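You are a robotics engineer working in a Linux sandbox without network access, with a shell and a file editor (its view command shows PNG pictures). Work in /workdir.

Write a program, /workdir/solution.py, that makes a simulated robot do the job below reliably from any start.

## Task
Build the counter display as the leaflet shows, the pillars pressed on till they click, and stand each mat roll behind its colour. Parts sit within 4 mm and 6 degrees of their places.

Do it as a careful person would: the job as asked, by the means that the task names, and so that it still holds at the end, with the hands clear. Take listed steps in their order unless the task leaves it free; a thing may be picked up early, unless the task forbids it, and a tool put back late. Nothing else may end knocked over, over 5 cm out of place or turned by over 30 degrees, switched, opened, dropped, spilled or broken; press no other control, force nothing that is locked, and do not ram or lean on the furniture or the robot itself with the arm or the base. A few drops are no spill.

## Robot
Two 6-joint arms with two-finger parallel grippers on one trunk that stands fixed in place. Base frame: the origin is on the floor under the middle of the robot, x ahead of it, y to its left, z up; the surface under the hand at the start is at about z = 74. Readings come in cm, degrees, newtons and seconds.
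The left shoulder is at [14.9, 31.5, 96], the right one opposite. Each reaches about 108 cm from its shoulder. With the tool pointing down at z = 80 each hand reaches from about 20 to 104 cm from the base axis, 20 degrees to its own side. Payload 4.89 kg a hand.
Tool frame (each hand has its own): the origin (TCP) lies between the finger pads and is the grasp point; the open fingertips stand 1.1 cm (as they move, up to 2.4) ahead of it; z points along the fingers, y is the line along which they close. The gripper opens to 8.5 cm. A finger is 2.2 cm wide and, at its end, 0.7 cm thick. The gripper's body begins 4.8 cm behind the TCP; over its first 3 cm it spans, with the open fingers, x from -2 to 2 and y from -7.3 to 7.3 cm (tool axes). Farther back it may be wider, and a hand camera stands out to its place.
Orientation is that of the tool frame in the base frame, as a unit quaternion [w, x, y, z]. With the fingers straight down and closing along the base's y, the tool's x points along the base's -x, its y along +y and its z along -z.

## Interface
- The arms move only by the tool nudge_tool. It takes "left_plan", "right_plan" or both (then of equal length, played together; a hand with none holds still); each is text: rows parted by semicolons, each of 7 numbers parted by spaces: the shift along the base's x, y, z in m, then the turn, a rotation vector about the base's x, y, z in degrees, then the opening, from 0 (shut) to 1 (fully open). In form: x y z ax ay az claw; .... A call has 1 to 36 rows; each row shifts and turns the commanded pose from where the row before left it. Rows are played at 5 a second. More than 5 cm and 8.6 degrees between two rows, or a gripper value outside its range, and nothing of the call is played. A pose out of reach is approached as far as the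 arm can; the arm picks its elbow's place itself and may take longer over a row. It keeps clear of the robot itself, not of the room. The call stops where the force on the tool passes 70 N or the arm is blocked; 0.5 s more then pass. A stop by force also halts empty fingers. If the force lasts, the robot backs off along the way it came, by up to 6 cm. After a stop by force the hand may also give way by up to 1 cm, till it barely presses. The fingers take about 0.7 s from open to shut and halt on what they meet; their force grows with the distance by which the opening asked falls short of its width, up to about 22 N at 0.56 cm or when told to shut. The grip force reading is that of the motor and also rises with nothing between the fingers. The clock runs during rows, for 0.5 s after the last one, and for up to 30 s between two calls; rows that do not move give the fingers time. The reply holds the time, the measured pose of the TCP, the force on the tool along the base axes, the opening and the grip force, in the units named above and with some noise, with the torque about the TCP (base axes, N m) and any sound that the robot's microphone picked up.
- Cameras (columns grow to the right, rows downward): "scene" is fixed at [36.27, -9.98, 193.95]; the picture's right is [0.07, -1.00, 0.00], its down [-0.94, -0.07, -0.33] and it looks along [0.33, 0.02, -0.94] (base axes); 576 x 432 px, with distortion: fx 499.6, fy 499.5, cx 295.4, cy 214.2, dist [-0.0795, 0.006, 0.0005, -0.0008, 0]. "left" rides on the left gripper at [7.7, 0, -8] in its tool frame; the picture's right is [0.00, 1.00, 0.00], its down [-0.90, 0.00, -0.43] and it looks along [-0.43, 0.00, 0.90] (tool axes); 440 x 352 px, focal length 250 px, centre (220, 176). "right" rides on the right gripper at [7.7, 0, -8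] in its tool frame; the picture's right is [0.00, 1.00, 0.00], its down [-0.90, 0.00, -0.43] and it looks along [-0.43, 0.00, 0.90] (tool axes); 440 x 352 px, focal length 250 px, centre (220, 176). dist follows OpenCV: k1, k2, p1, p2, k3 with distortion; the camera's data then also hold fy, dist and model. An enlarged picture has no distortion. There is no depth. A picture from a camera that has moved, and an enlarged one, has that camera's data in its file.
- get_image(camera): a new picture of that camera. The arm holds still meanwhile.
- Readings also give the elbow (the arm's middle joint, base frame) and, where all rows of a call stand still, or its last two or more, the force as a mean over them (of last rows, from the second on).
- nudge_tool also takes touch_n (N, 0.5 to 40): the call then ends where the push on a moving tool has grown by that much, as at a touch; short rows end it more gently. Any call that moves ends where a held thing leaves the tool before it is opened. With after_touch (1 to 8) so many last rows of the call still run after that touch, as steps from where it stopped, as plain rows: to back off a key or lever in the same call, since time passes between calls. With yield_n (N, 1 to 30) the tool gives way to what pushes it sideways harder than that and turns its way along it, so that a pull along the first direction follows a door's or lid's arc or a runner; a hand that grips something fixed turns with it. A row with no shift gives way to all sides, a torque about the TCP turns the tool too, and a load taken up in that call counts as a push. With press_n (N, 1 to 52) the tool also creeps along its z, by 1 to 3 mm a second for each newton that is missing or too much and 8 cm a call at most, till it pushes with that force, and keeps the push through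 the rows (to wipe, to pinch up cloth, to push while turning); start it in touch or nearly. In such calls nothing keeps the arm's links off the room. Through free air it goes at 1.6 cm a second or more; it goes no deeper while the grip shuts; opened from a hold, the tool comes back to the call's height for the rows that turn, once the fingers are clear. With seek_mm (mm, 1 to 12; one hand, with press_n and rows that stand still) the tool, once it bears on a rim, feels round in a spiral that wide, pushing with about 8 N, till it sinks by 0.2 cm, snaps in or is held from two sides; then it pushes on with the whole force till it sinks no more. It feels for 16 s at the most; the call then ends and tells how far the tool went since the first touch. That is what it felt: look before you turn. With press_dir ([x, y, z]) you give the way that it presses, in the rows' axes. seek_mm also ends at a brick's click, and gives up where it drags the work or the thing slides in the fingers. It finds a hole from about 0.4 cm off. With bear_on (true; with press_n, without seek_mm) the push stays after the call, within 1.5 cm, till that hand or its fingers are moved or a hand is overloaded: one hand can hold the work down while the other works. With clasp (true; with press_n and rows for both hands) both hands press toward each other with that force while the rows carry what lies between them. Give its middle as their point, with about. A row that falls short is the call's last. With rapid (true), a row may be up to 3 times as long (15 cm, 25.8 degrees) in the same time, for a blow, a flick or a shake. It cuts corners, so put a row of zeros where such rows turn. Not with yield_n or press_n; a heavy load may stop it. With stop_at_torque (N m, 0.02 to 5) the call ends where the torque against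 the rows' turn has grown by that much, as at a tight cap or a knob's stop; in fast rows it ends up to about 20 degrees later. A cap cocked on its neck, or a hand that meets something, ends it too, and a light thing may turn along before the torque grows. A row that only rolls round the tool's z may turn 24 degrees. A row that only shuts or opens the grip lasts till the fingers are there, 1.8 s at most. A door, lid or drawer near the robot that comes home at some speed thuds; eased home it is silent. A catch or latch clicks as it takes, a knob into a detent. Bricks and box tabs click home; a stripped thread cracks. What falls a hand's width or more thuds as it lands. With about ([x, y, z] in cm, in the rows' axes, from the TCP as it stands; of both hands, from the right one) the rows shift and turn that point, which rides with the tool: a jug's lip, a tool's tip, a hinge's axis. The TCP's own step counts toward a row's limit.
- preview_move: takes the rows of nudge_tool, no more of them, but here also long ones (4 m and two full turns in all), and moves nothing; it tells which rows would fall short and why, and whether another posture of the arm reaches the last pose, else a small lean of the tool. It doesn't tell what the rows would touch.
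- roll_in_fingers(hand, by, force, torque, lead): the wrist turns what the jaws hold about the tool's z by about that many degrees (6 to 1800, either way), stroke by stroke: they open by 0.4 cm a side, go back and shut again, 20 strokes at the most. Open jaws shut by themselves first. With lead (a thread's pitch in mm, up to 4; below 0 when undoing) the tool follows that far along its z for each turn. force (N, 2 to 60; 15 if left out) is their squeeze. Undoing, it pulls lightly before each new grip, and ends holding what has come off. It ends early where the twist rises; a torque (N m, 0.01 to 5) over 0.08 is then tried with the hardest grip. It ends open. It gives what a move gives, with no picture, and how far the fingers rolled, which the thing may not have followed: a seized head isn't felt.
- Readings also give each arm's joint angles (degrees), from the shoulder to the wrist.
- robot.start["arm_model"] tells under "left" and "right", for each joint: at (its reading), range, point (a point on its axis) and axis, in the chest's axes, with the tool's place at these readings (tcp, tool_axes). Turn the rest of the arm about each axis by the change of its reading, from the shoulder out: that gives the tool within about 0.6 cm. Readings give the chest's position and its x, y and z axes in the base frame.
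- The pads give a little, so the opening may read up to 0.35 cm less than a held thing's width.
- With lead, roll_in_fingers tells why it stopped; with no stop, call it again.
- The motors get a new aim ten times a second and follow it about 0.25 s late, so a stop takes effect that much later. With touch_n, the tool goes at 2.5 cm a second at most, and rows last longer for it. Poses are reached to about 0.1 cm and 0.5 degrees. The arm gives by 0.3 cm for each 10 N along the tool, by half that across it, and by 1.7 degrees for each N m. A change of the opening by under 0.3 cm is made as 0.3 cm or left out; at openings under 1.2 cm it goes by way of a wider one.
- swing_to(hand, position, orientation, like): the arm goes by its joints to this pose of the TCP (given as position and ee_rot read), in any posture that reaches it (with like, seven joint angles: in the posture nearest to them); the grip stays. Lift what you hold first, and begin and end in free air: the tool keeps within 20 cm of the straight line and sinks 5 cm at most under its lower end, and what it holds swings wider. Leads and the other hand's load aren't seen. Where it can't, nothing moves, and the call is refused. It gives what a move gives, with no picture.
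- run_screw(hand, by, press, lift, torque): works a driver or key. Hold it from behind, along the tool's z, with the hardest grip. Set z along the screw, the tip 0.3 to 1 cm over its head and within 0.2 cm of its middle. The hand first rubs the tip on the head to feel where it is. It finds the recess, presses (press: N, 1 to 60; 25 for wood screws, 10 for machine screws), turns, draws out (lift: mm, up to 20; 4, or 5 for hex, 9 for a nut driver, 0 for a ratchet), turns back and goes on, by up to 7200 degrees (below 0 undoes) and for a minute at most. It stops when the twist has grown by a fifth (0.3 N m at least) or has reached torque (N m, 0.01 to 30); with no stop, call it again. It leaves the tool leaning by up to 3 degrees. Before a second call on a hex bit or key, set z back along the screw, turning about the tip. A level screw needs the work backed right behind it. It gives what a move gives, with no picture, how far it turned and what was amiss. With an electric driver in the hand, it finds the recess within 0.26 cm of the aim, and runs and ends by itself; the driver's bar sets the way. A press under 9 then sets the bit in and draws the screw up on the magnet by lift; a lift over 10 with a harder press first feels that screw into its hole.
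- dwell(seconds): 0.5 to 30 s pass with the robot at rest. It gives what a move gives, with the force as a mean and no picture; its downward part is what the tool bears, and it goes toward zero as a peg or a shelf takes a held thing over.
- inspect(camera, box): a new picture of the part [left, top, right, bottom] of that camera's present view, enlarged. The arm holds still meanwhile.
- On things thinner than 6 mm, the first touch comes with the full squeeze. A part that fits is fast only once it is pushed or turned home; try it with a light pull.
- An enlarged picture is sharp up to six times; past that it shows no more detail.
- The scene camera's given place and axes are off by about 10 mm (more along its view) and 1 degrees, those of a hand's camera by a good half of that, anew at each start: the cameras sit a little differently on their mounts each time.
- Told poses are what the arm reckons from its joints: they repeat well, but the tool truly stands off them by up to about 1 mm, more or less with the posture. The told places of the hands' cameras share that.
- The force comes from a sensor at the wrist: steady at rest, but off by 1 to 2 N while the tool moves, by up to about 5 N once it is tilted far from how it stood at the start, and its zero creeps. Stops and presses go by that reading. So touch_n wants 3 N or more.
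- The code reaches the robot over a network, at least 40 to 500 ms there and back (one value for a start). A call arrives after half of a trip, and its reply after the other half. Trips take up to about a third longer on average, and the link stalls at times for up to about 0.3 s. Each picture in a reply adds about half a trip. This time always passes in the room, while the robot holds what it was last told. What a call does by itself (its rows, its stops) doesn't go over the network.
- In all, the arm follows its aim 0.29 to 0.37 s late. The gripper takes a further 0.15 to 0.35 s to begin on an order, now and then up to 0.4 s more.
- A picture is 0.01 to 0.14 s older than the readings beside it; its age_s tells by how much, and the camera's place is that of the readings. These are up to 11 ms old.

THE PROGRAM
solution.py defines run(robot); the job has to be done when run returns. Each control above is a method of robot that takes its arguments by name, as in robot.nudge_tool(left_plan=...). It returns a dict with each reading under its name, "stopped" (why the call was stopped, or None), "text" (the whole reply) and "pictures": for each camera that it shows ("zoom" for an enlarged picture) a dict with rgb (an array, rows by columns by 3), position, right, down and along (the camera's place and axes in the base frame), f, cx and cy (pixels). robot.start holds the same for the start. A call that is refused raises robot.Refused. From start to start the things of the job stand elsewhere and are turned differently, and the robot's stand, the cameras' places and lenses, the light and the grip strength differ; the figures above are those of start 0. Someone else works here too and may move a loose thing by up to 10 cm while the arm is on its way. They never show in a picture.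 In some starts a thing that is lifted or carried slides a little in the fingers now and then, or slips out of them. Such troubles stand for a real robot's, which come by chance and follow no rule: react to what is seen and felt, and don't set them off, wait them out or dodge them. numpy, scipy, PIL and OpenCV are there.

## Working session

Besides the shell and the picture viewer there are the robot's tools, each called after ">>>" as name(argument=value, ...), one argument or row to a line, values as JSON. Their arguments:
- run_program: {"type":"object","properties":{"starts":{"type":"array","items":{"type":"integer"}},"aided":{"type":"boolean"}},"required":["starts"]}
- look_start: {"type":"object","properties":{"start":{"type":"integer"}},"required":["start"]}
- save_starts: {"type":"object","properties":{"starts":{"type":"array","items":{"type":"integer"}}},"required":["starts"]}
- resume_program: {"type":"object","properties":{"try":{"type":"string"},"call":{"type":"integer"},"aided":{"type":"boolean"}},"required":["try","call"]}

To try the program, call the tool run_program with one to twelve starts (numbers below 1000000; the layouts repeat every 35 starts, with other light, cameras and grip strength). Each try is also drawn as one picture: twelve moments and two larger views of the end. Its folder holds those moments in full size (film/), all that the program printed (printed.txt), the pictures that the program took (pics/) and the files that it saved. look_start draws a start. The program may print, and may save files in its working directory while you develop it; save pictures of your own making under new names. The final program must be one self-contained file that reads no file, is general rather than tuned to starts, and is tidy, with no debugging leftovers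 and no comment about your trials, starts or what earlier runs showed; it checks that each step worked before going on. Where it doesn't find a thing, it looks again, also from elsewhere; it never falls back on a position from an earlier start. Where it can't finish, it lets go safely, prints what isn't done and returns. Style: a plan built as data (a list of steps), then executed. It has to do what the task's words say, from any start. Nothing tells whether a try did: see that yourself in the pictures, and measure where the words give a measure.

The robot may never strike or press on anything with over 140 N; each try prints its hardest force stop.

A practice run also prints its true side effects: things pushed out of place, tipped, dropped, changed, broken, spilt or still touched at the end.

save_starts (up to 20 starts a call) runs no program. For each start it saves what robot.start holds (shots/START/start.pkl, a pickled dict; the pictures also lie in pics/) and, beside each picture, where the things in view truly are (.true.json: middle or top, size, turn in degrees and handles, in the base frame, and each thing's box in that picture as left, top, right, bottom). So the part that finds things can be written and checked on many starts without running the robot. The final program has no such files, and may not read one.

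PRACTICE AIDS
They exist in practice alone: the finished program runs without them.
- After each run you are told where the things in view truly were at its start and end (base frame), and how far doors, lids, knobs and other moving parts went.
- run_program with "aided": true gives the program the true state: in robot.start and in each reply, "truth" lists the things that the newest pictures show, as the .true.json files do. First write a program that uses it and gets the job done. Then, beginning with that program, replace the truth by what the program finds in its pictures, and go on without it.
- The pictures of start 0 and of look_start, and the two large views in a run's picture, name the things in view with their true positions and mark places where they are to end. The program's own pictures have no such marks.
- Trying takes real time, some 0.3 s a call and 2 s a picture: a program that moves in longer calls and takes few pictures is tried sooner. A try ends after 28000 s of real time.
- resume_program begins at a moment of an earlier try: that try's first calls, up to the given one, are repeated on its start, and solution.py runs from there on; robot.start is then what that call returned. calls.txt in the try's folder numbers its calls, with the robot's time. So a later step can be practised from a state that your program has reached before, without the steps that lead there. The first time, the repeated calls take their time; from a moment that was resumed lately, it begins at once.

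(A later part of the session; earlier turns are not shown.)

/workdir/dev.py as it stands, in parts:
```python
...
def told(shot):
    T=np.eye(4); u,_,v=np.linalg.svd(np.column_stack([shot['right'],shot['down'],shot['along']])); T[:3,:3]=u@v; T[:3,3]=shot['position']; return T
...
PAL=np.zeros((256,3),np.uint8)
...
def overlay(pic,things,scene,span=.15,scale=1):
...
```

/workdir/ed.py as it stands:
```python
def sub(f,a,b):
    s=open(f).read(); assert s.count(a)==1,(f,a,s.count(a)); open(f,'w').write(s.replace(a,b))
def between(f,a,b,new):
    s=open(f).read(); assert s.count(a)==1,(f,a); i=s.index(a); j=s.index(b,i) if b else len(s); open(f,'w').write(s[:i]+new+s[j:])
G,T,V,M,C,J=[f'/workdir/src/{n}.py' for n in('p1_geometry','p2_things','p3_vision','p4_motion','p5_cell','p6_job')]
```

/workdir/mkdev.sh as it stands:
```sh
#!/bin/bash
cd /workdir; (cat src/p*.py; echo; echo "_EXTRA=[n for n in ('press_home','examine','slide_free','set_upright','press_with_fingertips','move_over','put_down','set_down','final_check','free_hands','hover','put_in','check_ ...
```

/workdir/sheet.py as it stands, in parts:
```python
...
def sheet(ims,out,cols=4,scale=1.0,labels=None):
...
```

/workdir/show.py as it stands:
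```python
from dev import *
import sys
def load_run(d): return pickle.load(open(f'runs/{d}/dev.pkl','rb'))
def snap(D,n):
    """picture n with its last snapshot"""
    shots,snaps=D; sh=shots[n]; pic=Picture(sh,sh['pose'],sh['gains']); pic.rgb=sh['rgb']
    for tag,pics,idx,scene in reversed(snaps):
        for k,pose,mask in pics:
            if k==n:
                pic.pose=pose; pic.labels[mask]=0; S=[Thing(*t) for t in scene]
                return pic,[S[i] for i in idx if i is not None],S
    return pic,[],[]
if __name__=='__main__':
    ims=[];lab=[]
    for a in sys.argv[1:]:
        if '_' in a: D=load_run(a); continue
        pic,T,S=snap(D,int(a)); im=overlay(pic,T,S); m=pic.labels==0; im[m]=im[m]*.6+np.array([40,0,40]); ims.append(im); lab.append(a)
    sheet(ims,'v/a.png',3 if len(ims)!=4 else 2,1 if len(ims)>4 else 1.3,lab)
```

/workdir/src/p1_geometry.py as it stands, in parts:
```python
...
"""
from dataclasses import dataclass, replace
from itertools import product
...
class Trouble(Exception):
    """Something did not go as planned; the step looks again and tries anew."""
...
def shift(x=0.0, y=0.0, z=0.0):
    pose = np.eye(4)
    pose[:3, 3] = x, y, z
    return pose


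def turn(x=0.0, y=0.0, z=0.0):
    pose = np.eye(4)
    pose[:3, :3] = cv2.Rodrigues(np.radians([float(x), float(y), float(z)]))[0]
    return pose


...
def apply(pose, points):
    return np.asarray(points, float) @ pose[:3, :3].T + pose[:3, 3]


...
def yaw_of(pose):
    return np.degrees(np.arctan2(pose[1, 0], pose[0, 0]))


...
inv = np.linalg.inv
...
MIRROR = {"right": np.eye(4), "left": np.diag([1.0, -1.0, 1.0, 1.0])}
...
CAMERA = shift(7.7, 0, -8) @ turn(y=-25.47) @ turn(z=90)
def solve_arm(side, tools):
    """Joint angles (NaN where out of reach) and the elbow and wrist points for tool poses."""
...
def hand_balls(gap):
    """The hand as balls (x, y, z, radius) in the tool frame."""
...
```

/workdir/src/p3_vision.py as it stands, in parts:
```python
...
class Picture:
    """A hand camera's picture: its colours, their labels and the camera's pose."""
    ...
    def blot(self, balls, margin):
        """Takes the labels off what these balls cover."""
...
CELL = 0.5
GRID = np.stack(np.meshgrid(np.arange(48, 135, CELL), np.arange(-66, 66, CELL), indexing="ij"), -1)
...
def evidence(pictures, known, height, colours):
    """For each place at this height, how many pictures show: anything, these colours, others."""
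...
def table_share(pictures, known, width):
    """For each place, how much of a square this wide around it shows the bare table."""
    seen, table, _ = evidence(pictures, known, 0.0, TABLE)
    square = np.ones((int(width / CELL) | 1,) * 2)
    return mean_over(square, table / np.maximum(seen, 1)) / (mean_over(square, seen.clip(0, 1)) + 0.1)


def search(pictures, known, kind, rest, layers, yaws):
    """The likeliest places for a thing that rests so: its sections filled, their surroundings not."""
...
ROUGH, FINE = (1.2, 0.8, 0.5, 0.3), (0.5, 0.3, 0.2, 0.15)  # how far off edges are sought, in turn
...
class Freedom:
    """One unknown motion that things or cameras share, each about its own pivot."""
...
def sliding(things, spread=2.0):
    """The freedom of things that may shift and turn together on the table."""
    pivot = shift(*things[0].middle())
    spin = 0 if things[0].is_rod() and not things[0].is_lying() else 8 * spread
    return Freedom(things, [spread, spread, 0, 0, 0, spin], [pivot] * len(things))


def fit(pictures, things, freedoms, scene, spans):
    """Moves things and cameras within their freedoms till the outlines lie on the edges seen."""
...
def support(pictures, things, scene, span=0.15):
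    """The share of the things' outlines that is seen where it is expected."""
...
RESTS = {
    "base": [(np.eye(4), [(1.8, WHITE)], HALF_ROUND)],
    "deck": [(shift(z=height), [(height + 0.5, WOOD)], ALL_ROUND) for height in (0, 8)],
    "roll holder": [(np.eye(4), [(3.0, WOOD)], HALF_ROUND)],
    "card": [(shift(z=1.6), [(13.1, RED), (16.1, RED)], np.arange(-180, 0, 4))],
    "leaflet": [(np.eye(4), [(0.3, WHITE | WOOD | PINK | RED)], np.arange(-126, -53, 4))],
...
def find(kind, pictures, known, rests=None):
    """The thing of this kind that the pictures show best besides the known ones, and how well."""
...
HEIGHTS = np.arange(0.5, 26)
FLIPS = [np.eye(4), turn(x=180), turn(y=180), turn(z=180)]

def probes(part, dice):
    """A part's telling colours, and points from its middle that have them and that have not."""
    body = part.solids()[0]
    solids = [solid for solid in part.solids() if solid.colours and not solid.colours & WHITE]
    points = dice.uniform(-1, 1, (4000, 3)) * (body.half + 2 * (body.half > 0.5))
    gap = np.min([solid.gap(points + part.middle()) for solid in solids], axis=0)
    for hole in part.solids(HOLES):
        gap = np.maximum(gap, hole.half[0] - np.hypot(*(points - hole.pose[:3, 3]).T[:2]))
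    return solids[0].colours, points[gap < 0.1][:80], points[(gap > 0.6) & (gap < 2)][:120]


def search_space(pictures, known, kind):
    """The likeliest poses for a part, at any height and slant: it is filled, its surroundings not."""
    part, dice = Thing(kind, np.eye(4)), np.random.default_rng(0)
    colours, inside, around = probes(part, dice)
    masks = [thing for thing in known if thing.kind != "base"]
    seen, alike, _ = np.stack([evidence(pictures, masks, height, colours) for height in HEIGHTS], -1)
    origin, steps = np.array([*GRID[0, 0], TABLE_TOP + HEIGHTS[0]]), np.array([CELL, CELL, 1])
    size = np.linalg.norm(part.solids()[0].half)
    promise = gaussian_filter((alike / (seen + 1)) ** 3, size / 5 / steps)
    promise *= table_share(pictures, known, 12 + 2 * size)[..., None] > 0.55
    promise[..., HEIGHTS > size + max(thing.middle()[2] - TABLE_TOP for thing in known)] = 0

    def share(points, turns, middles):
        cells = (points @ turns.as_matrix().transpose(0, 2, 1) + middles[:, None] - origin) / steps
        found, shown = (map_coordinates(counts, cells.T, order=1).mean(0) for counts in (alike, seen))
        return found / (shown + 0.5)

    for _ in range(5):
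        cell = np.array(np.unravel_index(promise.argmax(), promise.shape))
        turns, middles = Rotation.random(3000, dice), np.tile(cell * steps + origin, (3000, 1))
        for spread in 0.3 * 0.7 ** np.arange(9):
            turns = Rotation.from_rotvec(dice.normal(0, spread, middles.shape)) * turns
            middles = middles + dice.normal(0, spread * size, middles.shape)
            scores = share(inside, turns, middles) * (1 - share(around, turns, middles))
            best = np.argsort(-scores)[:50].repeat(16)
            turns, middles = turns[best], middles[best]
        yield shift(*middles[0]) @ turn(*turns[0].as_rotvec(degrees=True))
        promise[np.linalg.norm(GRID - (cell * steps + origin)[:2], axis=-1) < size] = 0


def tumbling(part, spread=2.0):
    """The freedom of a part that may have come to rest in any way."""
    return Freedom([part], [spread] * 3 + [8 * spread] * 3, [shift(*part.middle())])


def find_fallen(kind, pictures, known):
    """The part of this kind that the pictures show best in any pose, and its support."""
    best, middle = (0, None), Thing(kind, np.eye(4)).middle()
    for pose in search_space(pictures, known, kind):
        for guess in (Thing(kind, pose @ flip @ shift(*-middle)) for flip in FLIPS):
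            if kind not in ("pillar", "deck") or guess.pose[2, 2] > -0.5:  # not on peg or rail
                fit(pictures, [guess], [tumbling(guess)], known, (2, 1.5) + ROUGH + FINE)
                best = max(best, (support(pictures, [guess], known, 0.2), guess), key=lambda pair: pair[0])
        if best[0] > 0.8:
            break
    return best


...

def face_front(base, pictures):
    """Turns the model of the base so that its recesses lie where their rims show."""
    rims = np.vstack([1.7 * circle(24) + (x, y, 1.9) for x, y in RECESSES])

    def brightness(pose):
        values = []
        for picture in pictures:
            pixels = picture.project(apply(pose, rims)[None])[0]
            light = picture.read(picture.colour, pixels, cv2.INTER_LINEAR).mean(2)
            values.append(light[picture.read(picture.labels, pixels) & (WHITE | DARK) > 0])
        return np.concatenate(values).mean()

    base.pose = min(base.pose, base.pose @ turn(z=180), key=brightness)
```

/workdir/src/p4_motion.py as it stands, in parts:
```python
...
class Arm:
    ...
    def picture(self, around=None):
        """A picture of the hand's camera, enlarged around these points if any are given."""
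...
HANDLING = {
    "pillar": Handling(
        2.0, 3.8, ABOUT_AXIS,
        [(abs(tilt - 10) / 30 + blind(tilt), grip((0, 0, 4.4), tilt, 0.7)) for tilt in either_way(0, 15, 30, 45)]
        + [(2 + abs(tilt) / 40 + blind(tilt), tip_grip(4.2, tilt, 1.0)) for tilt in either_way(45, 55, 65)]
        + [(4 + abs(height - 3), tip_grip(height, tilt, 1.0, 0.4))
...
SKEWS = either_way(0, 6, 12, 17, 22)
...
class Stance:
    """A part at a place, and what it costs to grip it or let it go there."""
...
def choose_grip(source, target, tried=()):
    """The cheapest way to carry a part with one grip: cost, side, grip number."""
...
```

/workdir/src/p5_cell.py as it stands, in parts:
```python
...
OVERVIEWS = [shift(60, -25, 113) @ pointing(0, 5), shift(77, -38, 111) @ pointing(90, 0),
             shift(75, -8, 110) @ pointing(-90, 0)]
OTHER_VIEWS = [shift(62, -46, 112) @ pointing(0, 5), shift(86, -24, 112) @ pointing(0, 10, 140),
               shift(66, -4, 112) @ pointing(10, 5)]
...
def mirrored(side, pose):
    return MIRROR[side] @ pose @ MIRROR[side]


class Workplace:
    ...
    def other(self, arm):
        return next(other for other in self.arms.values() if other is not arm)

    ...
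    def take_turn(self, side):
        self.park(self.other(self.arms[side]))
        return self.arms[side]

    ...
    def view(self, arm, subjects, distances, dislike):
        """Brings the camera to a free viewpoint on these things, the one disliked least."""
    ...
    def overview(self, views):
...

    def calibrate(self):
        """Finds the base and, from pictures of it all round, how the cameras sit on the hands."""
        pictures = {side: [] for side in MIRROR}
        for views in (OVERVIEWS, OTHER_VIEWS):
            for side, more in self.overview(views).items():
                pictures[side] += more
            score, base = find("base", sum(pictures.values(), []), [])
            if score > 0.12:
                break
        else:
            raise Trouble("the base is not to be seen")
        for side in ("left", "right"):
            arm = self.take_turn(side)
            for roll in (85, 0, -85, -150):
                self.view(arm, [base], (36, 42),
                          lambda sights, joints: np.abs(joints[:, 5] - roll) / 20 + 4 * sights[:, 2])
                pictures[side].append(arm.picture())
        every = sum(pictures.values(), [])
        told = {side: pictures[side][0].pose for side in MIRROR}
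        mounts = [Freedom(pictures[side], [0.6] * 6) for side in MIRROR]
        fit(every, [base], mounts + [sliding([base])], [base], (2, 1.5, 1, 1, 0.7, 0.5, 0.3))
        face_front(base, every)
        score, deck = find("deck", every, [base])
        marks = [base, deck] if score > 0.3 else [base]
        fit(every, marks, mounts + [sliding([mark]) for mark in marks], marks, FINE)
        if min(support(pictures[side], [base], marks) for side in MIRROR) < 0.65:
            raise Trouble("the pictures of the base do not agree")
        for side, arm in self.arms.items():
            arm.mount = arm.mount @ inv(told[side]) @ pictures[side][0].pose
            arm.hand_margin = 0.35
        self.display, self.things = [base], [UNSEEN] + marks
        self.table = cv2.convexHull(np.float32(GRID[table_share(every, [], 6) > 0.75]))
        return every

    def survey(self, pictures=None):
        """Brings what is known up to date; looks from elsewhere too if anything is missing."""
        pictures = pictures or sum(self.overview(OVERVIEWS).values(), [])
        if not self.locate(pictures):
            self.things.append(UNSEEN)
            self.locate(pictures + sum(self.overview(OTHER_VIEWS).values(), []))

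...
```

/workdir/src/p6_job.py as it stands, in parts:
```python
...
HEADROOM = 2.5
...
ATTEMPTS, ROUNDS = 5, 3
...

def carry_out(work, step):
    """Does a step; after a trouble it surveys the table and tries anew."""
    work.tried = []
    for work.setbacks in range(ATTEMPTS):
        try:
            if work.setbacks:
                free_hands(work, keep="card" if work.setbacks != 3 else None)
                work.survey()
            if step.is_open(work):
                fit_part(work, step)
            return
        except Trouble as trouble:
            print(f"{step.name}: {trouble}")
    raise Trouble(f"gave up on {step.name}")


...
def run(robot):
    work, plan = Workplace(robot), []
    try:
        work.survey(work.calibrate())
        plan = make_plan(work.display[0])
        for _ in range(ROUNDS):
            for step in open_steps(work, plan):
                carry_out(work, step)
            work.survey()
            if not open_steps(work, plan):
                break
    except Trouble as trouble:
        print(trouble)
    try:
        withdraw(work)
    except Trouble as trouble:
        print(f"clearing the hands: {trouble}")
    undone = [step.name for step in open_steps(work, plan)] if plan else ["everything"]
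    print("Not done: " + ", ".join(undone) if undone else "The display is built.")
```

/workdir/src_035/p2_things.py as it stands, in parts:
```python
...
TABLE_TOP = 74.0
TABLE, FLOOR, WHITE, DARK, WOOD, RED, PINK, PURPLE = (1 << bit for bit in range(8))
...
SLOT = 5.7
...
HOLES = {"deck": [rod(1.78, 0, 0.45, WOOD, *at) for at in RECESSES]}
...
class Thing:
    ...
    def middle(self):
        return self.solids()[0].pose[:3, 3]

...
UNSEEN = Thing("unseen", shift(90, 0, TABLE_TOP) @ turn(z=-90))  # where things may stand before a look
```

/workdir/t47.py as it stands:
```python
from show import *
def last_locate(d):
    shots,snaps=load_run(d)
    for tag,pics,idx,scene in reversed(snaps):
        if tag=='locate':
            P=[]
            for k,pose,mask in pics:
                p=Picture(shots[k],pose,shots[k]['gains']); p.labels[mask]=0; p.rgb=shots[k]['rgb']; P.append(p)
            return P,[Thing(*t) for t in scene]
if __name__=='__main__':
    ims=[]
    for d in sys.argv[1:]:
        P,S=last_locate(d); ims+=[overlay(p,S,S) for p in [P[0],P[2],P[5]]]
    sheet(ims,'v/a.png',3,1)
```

```bash
cd /workdir && cat runs/037_start54/log.txt | cut -c1-200; cat runs/037_start54/calls.txt | tail -6; echo; sed -n '/STEP pillar 4/,$p' runs/037_start43/log.txt | cut -c1-200 | grep -v LOCATE | head -30; echo; sed -n '/STEP the header/,$p' runs/037_start52/log.txt | cut -c1-230 | head -20;  echo; sed -n '/STEP the header/,$p' runs/037_start53/log.txt | cut -c1-230 | head -8
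```

```text
  37.0 #15    !! view Trouble no place to look from
  37.0 #15  free_hands -> 
  42.6 #16  FINAL card 26.09/0 deck 29.15/0 pill 13.84/0 pill 27.10/0 pill 8.50/0 pill 8.70/0 roll 16.39/0 roll 18.13/0 roll 21.87/0 roll 23.56/0 roll 27.41/0 roll 29.12/0
  42.6 #16  END real 20s cpu 2s pics 6
11 26.5 s get_image
12 30.4 s nudge_tool
13 30.5 s get_image
14 37.0 s nudge_tool
15 37.2 s get_image
16 42.6 s nudge_tool

 379.5 #131 STEP pillar 4 on its stud
 386.1 #133    settle pillar True pic 34 moved [0 0 0] sup 0.85 err [-.01 .02 -.05] tilt 79.2/100
 386.1 #133   examine -> 
 392.3 #134   PICK pillar right grip 27 tilt -60 at [79.16 -10.96 77.52] cost 2.4
 392.3 #135    settle pillar True pic 35 moved [.08 -.05 0] sup 0.79 err [.07 -.04 -.05] tilt 79.2/100
 397.0 #137    . r 5 None   p [74.74, -10.61, 78.8] F [0.0, 0.2, -0.7] gap 3.75
 407.2 #141    DROP pillar 19/28 [68.18 -11.60 85.68]
 410.5 #143    . r None None heard thud, thud p [68.6, -12.03, 89.07] F [-0.9, 1.5, 0.8] gap 3.47
 412.0 #144    !! hover Trouble the pillar has slipped out of the fingers
 412.0 #144 free_hands -> 
 452.9 #158 STEP pillar 4 on its stud
 475.0 #160    settle pillar False pic 42 moved [0 0 0] sup 0.00 err [9.87 56 .17] tilt 65.7/0
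 475.0 #160    !! examine Trouble the pillar is not where it was
 475.0 #160 free_hands -> 
 517.2 #174 STEP pillar 4 on its stud
 531.5 #176    settle pillar False pic 49 moved [0 0 0] sup 0.00 err [9.82 56.10 .17] tilt 65.7/0
 531.5 #176    !! examine Trouble the pillar is not where it was
 531.5 #176 free_hands -> 
 574.0 #190 STEP pillar 4 on its stud
 588.5 #192    settle pillar False pic 56 moved [0 0 0] sup 0.00 err [9.94 56.10 .17] tilt 65.7/0
 588.5 #192    !! examine Trouble the pillar is not where it was
 588.5 #192 free_hands -> 
 630.7 #206 STEP pillar 4 on its stud
 645.2 #208    settle pillar False pic 63 moved [0 0 0] sup 0.00 err [9.93 56.12 .17] tilt 65.7/0
 645.2 #208    !! examine Trouble the pillar is not where it was
 645.2 #208 free_hands -> 
 652.3 #209 FINAL card 33.41/0 deck 31.75/0 pill 0.06/0 pill 0.08/0 pill 0.08/0 pill 86.37/90 roll 17.61/0 roll 20.04/0 roll 22.63/0 roll 25.16/0 roll 27.94/0 roll 30.45/0
 652.3 #209 END real 539s cpu 145s pics 64

 907.5 #334 STEP the header card in its slot
 912.2 #335   PICK card left grip 16 tilt 55 at [106.85 27.47 75.60] cost 12.3
 919.0 #337    settle card True pic 89 moved [-.12 .07 0] sup 0.60 err [-.17 .05 0] yaw -2.3 tilt 0.0/0
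 924.2 #339    . l 5 None   p [106.39, 31.83, 89.41] F [-0.2, 0.5, 0.6] gap 6.04
 930.2 #343    . l 4    p [106.41, 31.77, 89.35] F [-0.1, 0.2, 0.9] gap 0.4
 936.0 #346    !! pick_up Trouble the arm was stopped on its way
 936.0 #346 free_hands -> 
 982.6 #361  LOCATE True base* 0.61 pill* 0.32 pill* 0.52 pill* 0.31 pill* 0.34 deck* 0.93 purp* 0.72 pink* 0.75 purp* 0.71 red * 0.73 pink* 0.72 red * 0.75 leaf 0.79 card 0.82 roll 0.96
 982.6 #361 STEP the header card in its slot
 991.6 #362   PICK card left grip 7 tilt 55 at [108.24 27.79 75.58] cost 1.3
 998.2 #364    settle card True pic 96 moved [-.21 .04 0] sup 0.59 err [-.25 .02 -.02] yaw -2.8 tilt 0.1/0
1002.5 #366    . l 5 None   p [105.2, 34.53, 89.52] F [-0.1, 0.4, 0.8] gap 6.0
1023.5 #374   sight True pic 97 inhand [.19 .01 .07] [-.04 -.16 .03] sup 0.80 carrier [-.04 0] 0.11 sup 0.92 err [.03 .05 -.22] yaw -0.2 tilt 0.4/0 | err [-.05 .08 0] yaw -0.2
1028.0 #377   sight True pic 99 inhand [-.02 0 .06] [.05 -.21 -.02] sup 0.57 carrier [.09 -.02] 0.03 sup 0.92 err [.06 .01 -.18] yaw -0.2 tilt 0.6/0 | err [.04 .06 0] yaw -0.2
1034.7 #379   . l 6    p [87.85, 7.07, 96.4] F [1.0, 0.5, 1.5] gap 0.4
1034.7 #381   sight True pic 101 inhand [.02 0 -.05] [-.01 -.04 .01] sup 0.55 carrier [-.07 -.01] -0.02 sup 0.92 err [-.01 .08 -.19] yaw -0.2 tilt 0.3/0 | err [-.03 .05 0] yaw -0.2
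1042.3 #386   CHECK pic 103 lean [-.39 -.47] sup 0.61 carrier 0.93 err [0 -.05 0] yaw -0.1 tilt 0.0/0
1042.3 #386  set_upright -> 
1088.1 #401  LOCATE True base* 0.67 pill* 0.35 pill* 0.54 pill* 0.30 pill* 0.30 deck* 0.94 purp* 0.70 pink* 0.77 purp* 0.70 red * 0.73 pink* 0.74 red * 0.73 card* 0.61 leaf 0.73 roll 0.96
1088.1 #401 free_hands -> 

 858.2 #292 STEP the header card in its slot
 863.1 #293   PICK card left grip 25 tilt 55 at [103.90 26.71 75.60] cost 7.2
 870.0 #295    settle card True pic 73 moved [-.07 .03 0] sup 0.79 err [-.18 .04 0] yaw -1.6 tilt 0.0/0
 875.1 #297    . l 5 None   p [103.81, 27.44, 89.41] F [3.1, 1.0, 2.8] gap 6.03
 891.1 #302    DROP card 11/18 [87.65 1.07 103.31]
 892.9 #303    . l None None heard thud p [84.94, -0.79, 110.8] F [3.2, 1.0, 2.3] gap 1.87
 894.7 #304    . l None None heard thud p [84.94, -0.78, 110.79] F [3.4, 0.8, 2.1] gap 1.87
 896.3 #305    !! hover Trouble the card has slipped out of the fingers
```

```bash
cd /workdir && cat > t52.py <<'EOF'
from show import *
shots,_=load_run('037_start54'); P=[]
for s in shots:
    p=Picture(s,s['pose'],s['gains']); p.rgb=s['rgb']; b=hand_balls(8.5); p.blot(np.column_stack([apply(s['pose']@inv(CAMERA),b[:,:3]),b[:,3]]),.7); P.append(p)
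for score,t in search(P,[],'base',*RESTS['base'][0]):
    q=t.pose[:3,3].copy(); fit(P,[t],[sliding([t],4.)],[],ROUGH); print(f'{score:.2f}',q,t.pose[:3,3],yaw_of(t.pose),support(P,[t],[],.2),support(P,[t],[],.6))
s,t=find('base',P,[]); print(s,t.pose[:3,3])
sheet([overlay(p,[t],[t]) for p in P]+[PAL[p.labels] for p in P[:3]],'v/a.png',3,1)
EOF
python3 t52.py
```

```text
0.56 [ 78.  -12.5  74. ] [ 77.66 -12.82  74.  ] 3.387868894293924 0.3193548387096774 0.3709677419354839
0.36 [114.  -6.  74.] [114.89  -5.71  74.  ] 168.96003774491984 0.20408163265306123 0.2857142857142857
0.36 [134.5  11.5  74. ] [134.64  11.51  74.  ] 88.13576691756818 0.3 0.3
0.35 [131.  -32.5  74. ] [130.65 -32.15  74.  ] 85.2478865630915 0.4634146341463415 0.4878048780487805
0.2744502686872715 [130.65 -32.15  74.  ]
```

View /workdir/v/a.png

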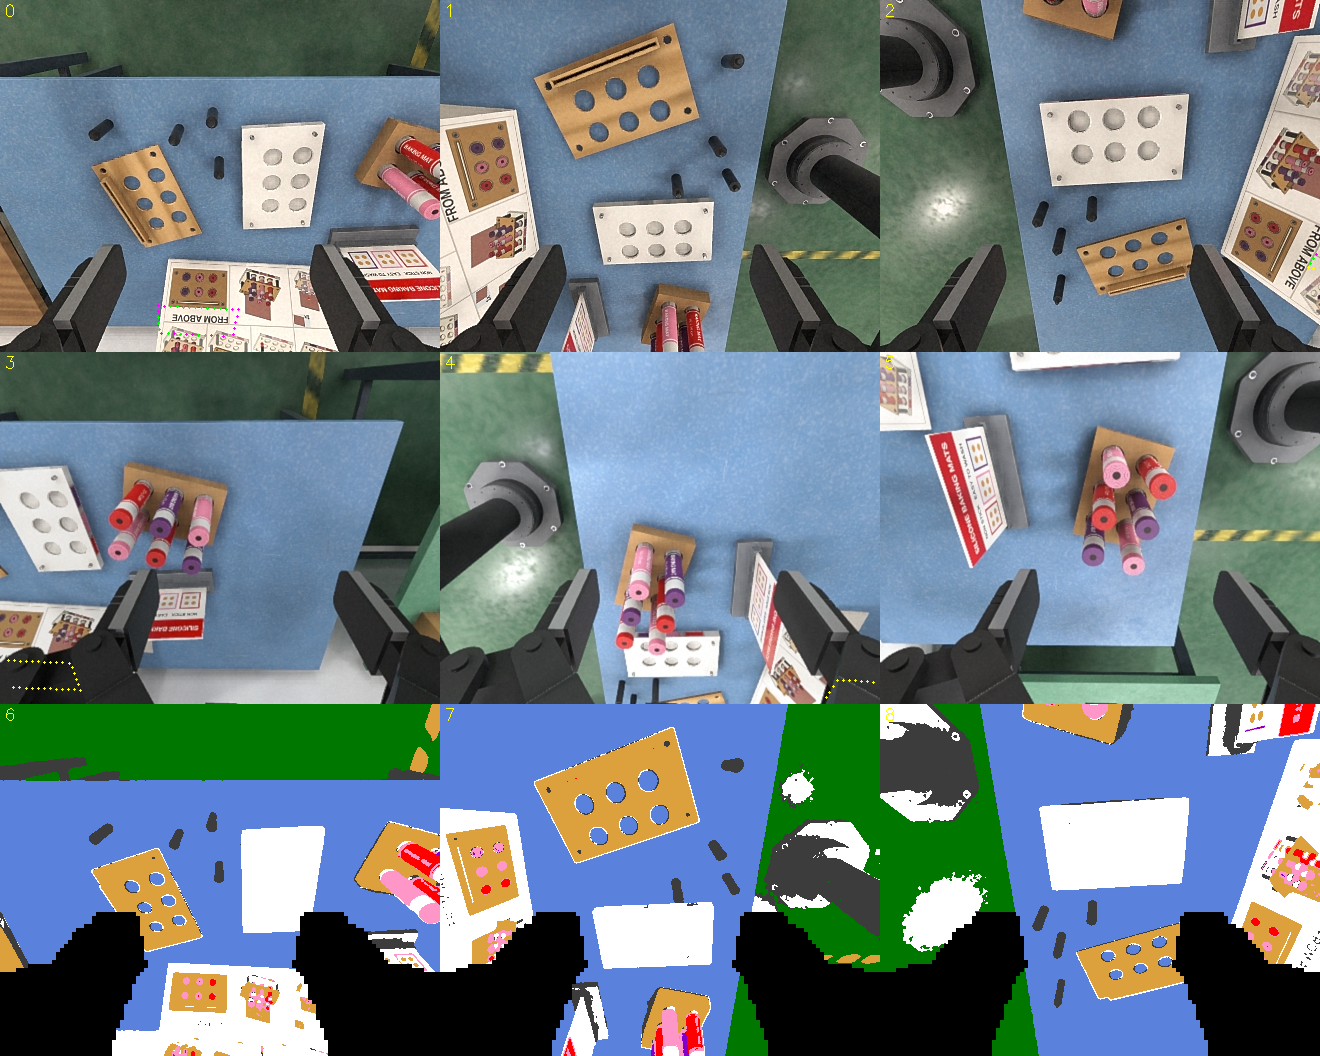

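```bash
cd /workdir && cat > e56.py <<'EOF'
from ed import *
sub(G,'from dataclasses import','from copy import copy\nfrom dataclasses import')
sub(V,'def face_front','''def adjust_cameras(pictures, marks, spans=(2, 1.5, 1, 1, 0.7, 0.5, 0.3)):
    """Fits some things and the mount of each hand's camera, given its pictures, to each other."""
    freedoms = [Freedom(own, [0.6] * 6) for own in pictures] + [sliding([mark]) for mark in marks]
    fit(sum(pictures, []), marks, freedoms, marks, spans)


def find_base(pictures):
    """Like find, for the base in the pictures of cameras that do not sit quite as told."""
    best = (0, None)
    for score, base in search(sum(pictures, []), [], "base", *RESTS["base"][0]):
        adjusted = [[copy(picture) for picture in own] for own in pictures]
        adjust_cameras(adjusted, [base])
        best = max(best, (score * support(sum(adjusted, []), [base], []), base), key=lambda pair: pair[0])
    return best


def face_front''')
EOF
python3 e56.py; cat > t53.py <<'EOF'
from show import *
for d in sorted(glob.glob('runs/03[1-7]_*')+glob.glob('runs/02[5-9]_*'))[int(sys.argv[1])::2]:
    try: shots,_=load_run(d[5:])
    except Exception: continue
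    if len(shots)<6: continue
    G=[]
    for k,side in ((0,'right'),(3,'left')):
        off=shift(*(mirrored(side,OVERVIEWS[0])-told(shots[k])@inv(CAMERA))[:3,3]); G.append([])
        for s in shots[k:k+3]:
            c=off@told(s); p=Picture(s,c,s['gains']); b=hand_balls(8.5); p.blot(np.column_stack([apply(c@inv(CAMERA),b[:,:3]),b[:,3]]),.7); G[-1].append(p)
    tr=[x for s in shots[:6] for x in s['truth'] or [] if x['name']=='display base']
    if not tr or np.abs(off[:3,3]).max()>3: continue
    res=[]
    for score,base in search(sum(G,[]),[],'base',*RESTS['base'][0]):
        A=[[copy(p) for p in own] for own in G]; adjust_cameras(A,[base]); res.append((np.linalg.norm(base.pose[:2,3]-tr[0]['centre'][:2])<2,score,support(sum(A,[]),[base],[])))
    T=[r for r in res if r[0]]; F=[r for r in res if not r[0]]
    print(d[5:],'true',*(f'{r[1]:.2f} {r[2]:.2f} {r[1]*r[2]:.2f}' for r in T[:1]),'false',*(f'{r[1]:.2f} {r[2]:.2f} {r[1]*r[2]:.2f}' for r in sorted(F,key=lambda r:-r[1]*r[2])[:1]))
EOF
python3 t53.py 0 > o0.txt & python3 t53.py 1 > o1.txt; wait; cat o0.txt o1.txt | wc -l; cat o0.txt o1.txt | sort -k5 -n | head -6; echo; cat o0.txt o1.txt | sort -k9 -n | tail -4; grep start54 o?.txt
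```

```text
60
037_start54 true 0.56 0.80 0.45 false 0.36 0.40 0.14
027_start19 true 0.62 0.89 0.55 false 0.35 0.42 0.15
025_start4 true 0.63 0.94 0.59 false 0.35 0.31 0.11
032_start40 true 0.65 0.92 0.60 false 0.42 0.44 0.18
032_start46 true 0.64 0.94 0.60 false 0.37 0.33 0.12
035_start45 true 0.66 0.93 0.61 false 0.44 0.56 0.24

025_start10 true 0.71 0.97 0.69 false 0.45 0.61 0.27
035_start48 true 0.75 0.96 0.71 false 0.44 0.62 0.27
036_start48 true 0.75 0.96 0.71 false 0.44 0.62 0.27
025_start13 true 0.69 0.95 0.66 false 0.45 0.62 0.28
o0.txt:037_start54 true 0.56 0.80 0.45 false 0.36 0.40 0.14
```

```bash
cd /workdir && cat > e57.py <<'EOF'
from ed import *
between(C,'    def calibrate(self):','    def survey(','''    def calibrate(self):
        """Finds the base and, from pictures of it all round, how the cameras sit on the hands."""
        pictures = self.overview(OVERVIEWS + OTHER_VIEWS * bool(self.setbacks))
        score, base = find_base(pictures.values())
        if score < 0.33:
            raise Trouble("the base is not to be seen")
        for side in ("left", "right"):
            arm = self.take_turn(side)
            for roll in (85, 0, -85, -150):
                self.view(arm, [base], (36, 42),
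                          lambda sights, joints: np.abs(joints[:, 5] - roll) / 20 + 4 * sights[:, 2])
                pictures[side].append(arm.picture())
        every = sum(pictures.values(), [])
        told = {side: pictures[side][0].pose for side in MIRROR}
        adjust_cameras(pictures.values(), [base])
        face_front(base, every)
        score, deck = find("deck", every, [base])
        marks = [base, deck] if score > 0.3 else [base]
        adjust_cameras(pictures.values(), marks, FINE)
        if min(support(own, [base], marks) for own in pictures.values()) < 0.6:
            raise Trouble("the pictures of the base do not agree")
        for side, arm in self.arms.items():
            arm.mount = arm.mount @ inv(told[side]) @ pictures[side][0].pose
            arm.hand_margin = 0.35
        self.display, self.things = [base], [UNSEEN] + marks
        self.table = cv2.convexHull(np.float32(GRID[table_share(every, [], 6) > 0.75]))
        return every

''')
sub(J,'''def carry_out(work, step):''','''def get_ready(work):
    """Takes stock of the table; after a trouble it looks anew, from more places."""
    for work.setbacks in range(ROUNDS):
        try:
            return work.survey(work.calibrate())
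        except Trouble as trouble:
            print(f"looking round: {trouble}")
    raise Trouble("gave up on looking round")


def carry_out(work, step):''')
sub(J,'''        work.survey(work.calibrate())
        plan''','''        get_ready(work)
        plan''')
EOF
python3 e57.py; cat > t54.py <<'EOF'
from show import *
shots,snaps=load_run('037_start52')
tag,pics,idx,scene=[s for s in snaps if s[0]=='settle' and s[1][0][0]==89][0]
S=[Thing(*t) for t in scene]; card=[t for t in S if t.kind=='card'][0]
st=Stance(card,[t for t in S if t is not card],skews=SKEWS); c,tool=st.best('left',16); print(c,tool,st.rise,st.lift)
for z in (0,2,4,5,6,8): print(z,solve_arm('left',shift(z=z)@tool)[0])
print(HANDLING['card'].grips[16][1])
EOF
python3 t54.py
```

```text
inf [[  0.18   0.95  -0.26 106.45]
 [  0.54  -0.31  -0.78  31.77]
 [ -0.82   0.    -0.57  89.42]
 [  0.     0.     0.     1.  ]] 3.0 3.0
0 [[nan nan nan nan nan nan]]
2 [[nan nan nan nan nan nan]]
4 [[nan nan nan nan nan nan]]
5 [[nan nan nan nan nan nan]]
6 [[nan nan nan nan nan nan]]
8 [[nan nan nan nan nan nan]]
[[-0.57  0.    0.82 -4.24]
 [ 0.    1.    0.    0.  ]
 [-0.82  0.   -0.57 13.82]
 [ 0.    0.    0.    1.  ]]
```

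```bash
cd /workdir && python3 t47.py 037_start49 && python3 - <<'EOF'
from t47 import *
P,S=last_locate('037_start49'); c=[t for t in S if t.kind=='card'][0]; print(c.pose)
EOF
```

```text
[[-0.77  0.21  0.61 77.69]
 [ 0.6   0.58  0.55 -5.98]
 [-0.23  0.79 -0.57 90.45]
 [ 0.    0.    0.    1.  ]]
```

View /workdir/v/a.png

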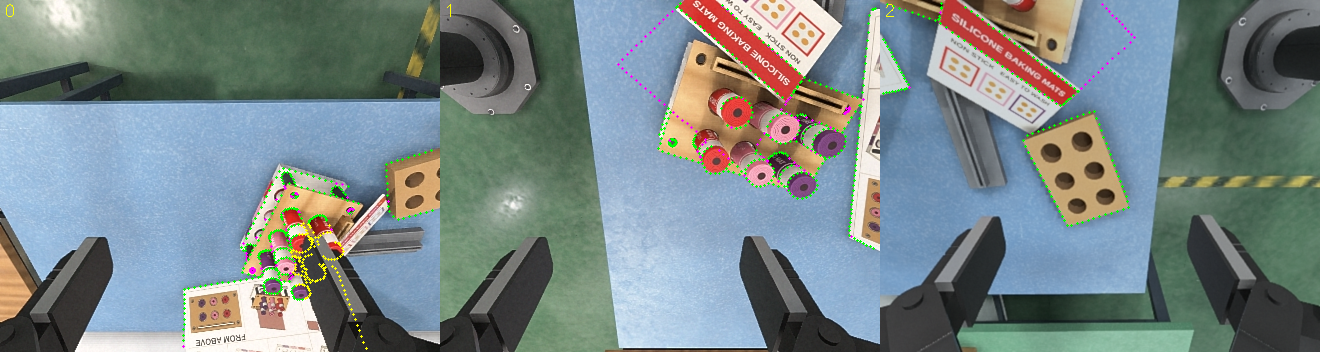

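```bash
cd /workdir && cat > e58.py <<'EOF'
from ed import *
between(V,'def probes(','def tumbling','''def probes(part, dice):
    """A part's most telling solid, and points around its middle that have its colour or not."""
    body = part.solids()[0]
    solids = [solid for solid in part.solids() if solid.colours and not solid.colours & WHITE]
    points = part.middle() + dice.uniform(-1, 1, (4000, 3)) * (body.half + 2 * (body.half > 0.5))
    gap = np.min([solid.gap(points) for solid in solids], axis=0)
    for hole in part.solids(HOLES):
        gap = np.maximum(gap, hole.half[0] - np.hypot(*(points - hole.pose[:3, 3]).T[:2]))
    largest = max(solids, key=lambda solid: solid.half.prod())
    points -= largest.pose[:3, 3]
    return largest, points[gap < 0.1][:80], points[(gap > 0.6) & (gap < 2)][:120]


def search_space(pictures, known, kind):
    """The likeliest poses of a part at any height and slant: it is filled, its surroundings not."""
    part, dice = Thing(kind, np.eye(4)), np.random.default_rng(0)
    core, inside, around = probes(part, dice)
    masks = [thing for thing in known if thing.kind != "base"]
    seen, alike, _ = np.stack([evidence(pictures, masks, h, core.colours) for h in HEIGHTS], -1)
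    origin, steps = np.array([*GRID[0, 0], TABLE_TOP + HEIGHTS[0]]), np.array([CELL, CELL, 1])
    size = np.linalg.norm(part.solids()[0].half)
    promise = gaussian_filter((alike / (seen + 1)) ** 3, size / 5 / steps)
    promise *= table_share(pictures, known, 12 + 2 * size)[..., None] > 0.55
    promise[..., HEIGHTS > size + max(thing.middle()[2] - TABLE_TOP for thing in known)] = 0

    def share(points, turns, middles):
        cells = (points @ turns.as_matrix().transpose(0, 2, 1) + middles[:, None] - origin) / steps
        found, shown = (map_coordinates(counts, cells.T, order=1).mean(0) for counts in (alike, seen))
        return found / (shown + 0.5)

    for _ in range(5):
        spot = np.unravel_index(promise.argmax(), promise.shape) * steps + origin
        turns, middles = Rotation.random(3000, dice), np.tile(spot, (3000, 1))
        for spread in 0.3 * 0.7 ** np.arange(9):
            turns = Rotation.from_rotvec(dice.normal(0, spread, middles.shape)) * turns
            middles = middles + dice.normal(0, spread * size, middles.shape)
            scores = share(inside, turns, middles) * (1 - share(around, turns, middles))
            best = np.argsort(-scores)[:50].repeat(16)
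            turns, middles = turns[best], middles[best]
        pose = shift(*middles[0]) @ turn(*turns[0].as_rotvec(degrees=True))
        yield [Thing(kind, pose @ flip @ inv(core.pose)) for flip in FLIPS]
        promise[np.linalg.norm(GRID - spot[:2], axis=-1) < size] = 0


''')
sub(V,'''    best, middle = (0, None), Thing(kind, np.eye(4)).middle()
    for pose in search_space(pictures, known, kind):
        for guess in (Thing(kind, pose @ flip @ shift(*-middle)) for flip in FLIPS):
''','''    best = (0, None)
    for guesses in search_space(pictures, known, kind):
        for guess in guesses:
''')
EOF
python3 e58.py; python3 t45.py 035,025_start8 > o0.txt & python3 - <<'EOF'
from t47 import *
P,S=last_locate('037_start49'); S=[t for t in S if t.kind!='card']
s,c=find_fallen('card',P,S); print(s,c.middle(),c.pose[:3,2])
st=Stance(c,S,skews=SKEWS); tg=Stance(Thing('card',S[0].pose@shift(0,SLOT,8.6)),S,HEADROOM); print(st.rise,choose_grip(st,st),choose_grip(st,tg))
EOF
wait; cat o0.txt
```

```text
0.8856382978723404 [88.73  4.07 80.13] [-0.62 -0.57  0.54]
4.5 (np.float64(11.326249526580174), 'left', np.int64(5)) (np.float64(6.545467413653655), 'left', np.int64(5))
035_start43 15 pillar 0.90 true [77.2, -8.4, 77.0] err [ 0.1   0.06 -0.09] tilt 88/90 2.7s
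035_start43 33 pillar 0.90 true [77.2, -8.4, 77.0] err [ 0.11  0.06 -0.07] tilt 89/90 2.8s
035_start43 47 pillar 0.92 true [77.2, -8.4, 77.0] err [ 0.09  0.07 -0.07] tilt 89/90 2.7s
035_start47 15 pillar 0.90 true [91.8, 0.7, 79.5] err [ 0.04 -0.03 -0.08] tilt 0/0 1.7s
035_start47 34 pillar 0.86 true [77.1, 9.4, 79.7] err [-0.02  0.09 -0.14] tilt 1/0 1.6s
035_start48 46 red roll 0.69 true [88.1, 8.9, 90.1] err [-0.06 -0.07 -0.01] tilt 0/0 12.0s
035_start48 69 red roll 0.64 true [84.8, 6.2, 90.1] err [-0.05 -0.08  0.02] tilt 0/180 11.8s
035_start49 40 deck 0.94 true [90.4, -16.3, 81.8] err [ 0.03 -0.08 -0.01] tilt 23/23 3.9s
035_start51 15 pillar 0.82 true [88.4, 5.2, 79.5] err [-0.01 -0.06 -0.21] tilt 0/0 1.8s
035_start51 31 pillar 0.82 true [88.2, 5.1, 79.5] err [ 0.08 -0.1  -0.23] tilt 1/0 1.8s
035_start51 48 pillar 0.79 true [88.2, 5.1, 79.5] err [ 0.04 -0.09 -0.21] tilt 0/0 8.7s
035_start51 63 pillar 0.83 true [88.2, 5.1, 79.5] err [ 0.02 -0.1  -0.21] tilt 1/0 1.8s
035_start52 23 pillar 0.89 true [87.7, -10.4, 79.7] err [ 0.06 -0.01 -0.31] tilt 1/0 1.8s
035_start52 69 pillar 0.89 true [104.4, 4.0, 79.7] err [-0.05  0.03 -0.18] tilt 2/0 4.8s
025_start8 53 card 0.93 true [98.5, 16.4, 75.2] err [-0.03  0.04  0.02] tilt 98/97 2.8s
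```

```bash
cd /workdir && grep -c "slide_free" runs/037_*/log.txt | tr '\n' ' '; grep -h -B4 -A3 "slide_free" runs/037_*/log.txt | cut -c1-250; python3 sm.py 037
```

```text
runs/037_start43/log.txt:0 runs/037_start49/log.txt:0 runs/037_start51/log.txt:0 runs/037_start52/log.txt:0 runs/037_start53/log.txt:1 runs/037_start54/log.txt:0 runs/037_start56/log.txt:0 runs/037_start57/log.txt:0  183.6 #60  free_hands -> 
 228.0 #74   LOCATE True base* 0.96 pill* 0.91 deck 0.98 leaf 0.92 card 0.86 red  0.68 pink 0.73 purp 0.69 red  0.76 pink 0.74 purp 0.72 roll 0.94 pill 0.83 pill 0.77 pill 0.93
 228.0 #74  STEP pillar 2 on its stud
 261.8 #77     . r 4    p [86.96, -6.84, 80.34] F [-0.4, -0.5, 1.9] gap 0.0
 267.5 #79    slide_free -> 
 311.7 #93      settle pillar False pic 23 moved [0 0 0] sup 0.19 err [.71 3.65 -.10] tilt 89.9/90
 311.7 #93     LOCATE True base* 0.96 pill* 0.88 deck 0.99 leaf 0.94 card 0.85 red  0.66 pink 0.76 purp 0.70 red  0.73 pink 0.77 purp 0.70 roll 0.95 pill 0.83 pill 0.79 pill 0.94
 340.1 #96     settle pillar True pic 29 moved [0 0 0] sup 0.95 err [0 .03 -.09] tilt 88.9/90
start43 P1:L15x0(DROP) P1:R15 P2:L15 P3:L15x0(DROP) P3:R15 P4:R-60x0(DROP) P4:x0(! the pillar is not where it was) P4:x0(! the pillar is not where it was) P4:x0(! the pillar is not where it was) P4:x0(! the pillar is not where it was) 652.3s  | pill86.37/90x4 deck31.75/0x1 roll30.45/0x6 card33.41/0x1 
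start49 P1:R30 P2:R15x0(DROP) P2:R30 P3:R45 P4:L45x0(DROP) P4:R45 do:R15x0(DROP) do:L15 fp:R20 bp:L45x0(DROP) bp:R30 fp:R20x0(DROP) fp:R20 bp:R20 fr:R20x0(DROP) fr:x0 br:L20 hc:L55x0(DROP) hc:x0(! no grip serves for the card) hc:x0(! no grip serves for the card) hc:x0(! no grip serves for the card) hc:x0(! no grip serves for the card) 1237.0s  | pill0.12/0x4 deck0.00/0x1 roll0.15/0x6 card12.54/57x1 
start51 P1:L15x0(DROP ! the arm was stopped on its way) P1:R30 P2:L15 P3:R15x0(DROP) P3:L15 P4:L15 do:R15 fp:L20 bp:L20 fp:L20 bp:L20 fr:L20 br:L20 hc:L20 728.1s  | pill0.14/0x4 deck0.10/0x1 roll0.13/0x6 card0.11/0x1 
start52 P1:R30(seek) P2:R45 P3:L45x0(DROP) P3:x0(tips) P4:L45 do:R-15x0(DROP) do:R-15 bp:L20x0(DROP) bp:R20 bp:L20 fp:L20 br:L20x0(DROP) br:L20 fp:L20 fr:L30 hc:L55x0(! the arm was stopped on its way) hc:L55 1095.4s  | pill0.05/0x4 deck0.10/0x1 roll0.14/0x6 card0.10/0x1 
start53 P1:L15 P2:R15x0(DROP) P2:L60 P3:R15 P4:R15 do:R-45x0(DROP) do:R-0 fr:R20 fp:R30 fp:L30 br:L20 bp:L20 bp:L20x0(DROP) bp:x0 hc:L55x0(DROP) hc:x0(! no card is to be seen) hc:x0(! no card is to be seen) hc:x0(! no card is to be seen) hc:x0(! no card is to be seen) 1388.9s  | pill0.09/0x4 deck0.00/0x1 roll0.11/0x6 card96.72/90x1 
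start54  42.6s  | pill8.70/0x4 deck29.15/0x1 roll29.12/0x6 card26.09/0x1 
start56 P1:L15x0(DROP) P1:R15(seek) P2:R15x0(DROP ! the arm was stopped on its way) P2:R0 P3:R45 P4:R45x0(DROP) P4:R120R60(moved) do:R-0x0(DROP) do:R15 br:R20 fr:L20 bp:R20 bp:R20 fp:L20 fp:L20 hc:L20x2(slid0.8/1) 1010.7s  | pill0.10/0x4 deck0.10/0x1 roll0.21/0x6 card0.09/0x1 
start57 P1:L15 P2:L15 P3:L15 P4:R45x0(DROP) P4:R55 do:R0 fr:R20 fp:R20 fp:L20 br:L20x0(DROP) br:L30 bp:L20 bp:L20 hc:L20x2 840.4s  | pill0.10/0x4 deck0.00/0x1 roll0.14/0x6 card0.14/0x1 
```

```bash
cd /workdir && ./mkdev.sh && rm -rf src_038 && cp -r src src_038
```

```text
(no output)
```

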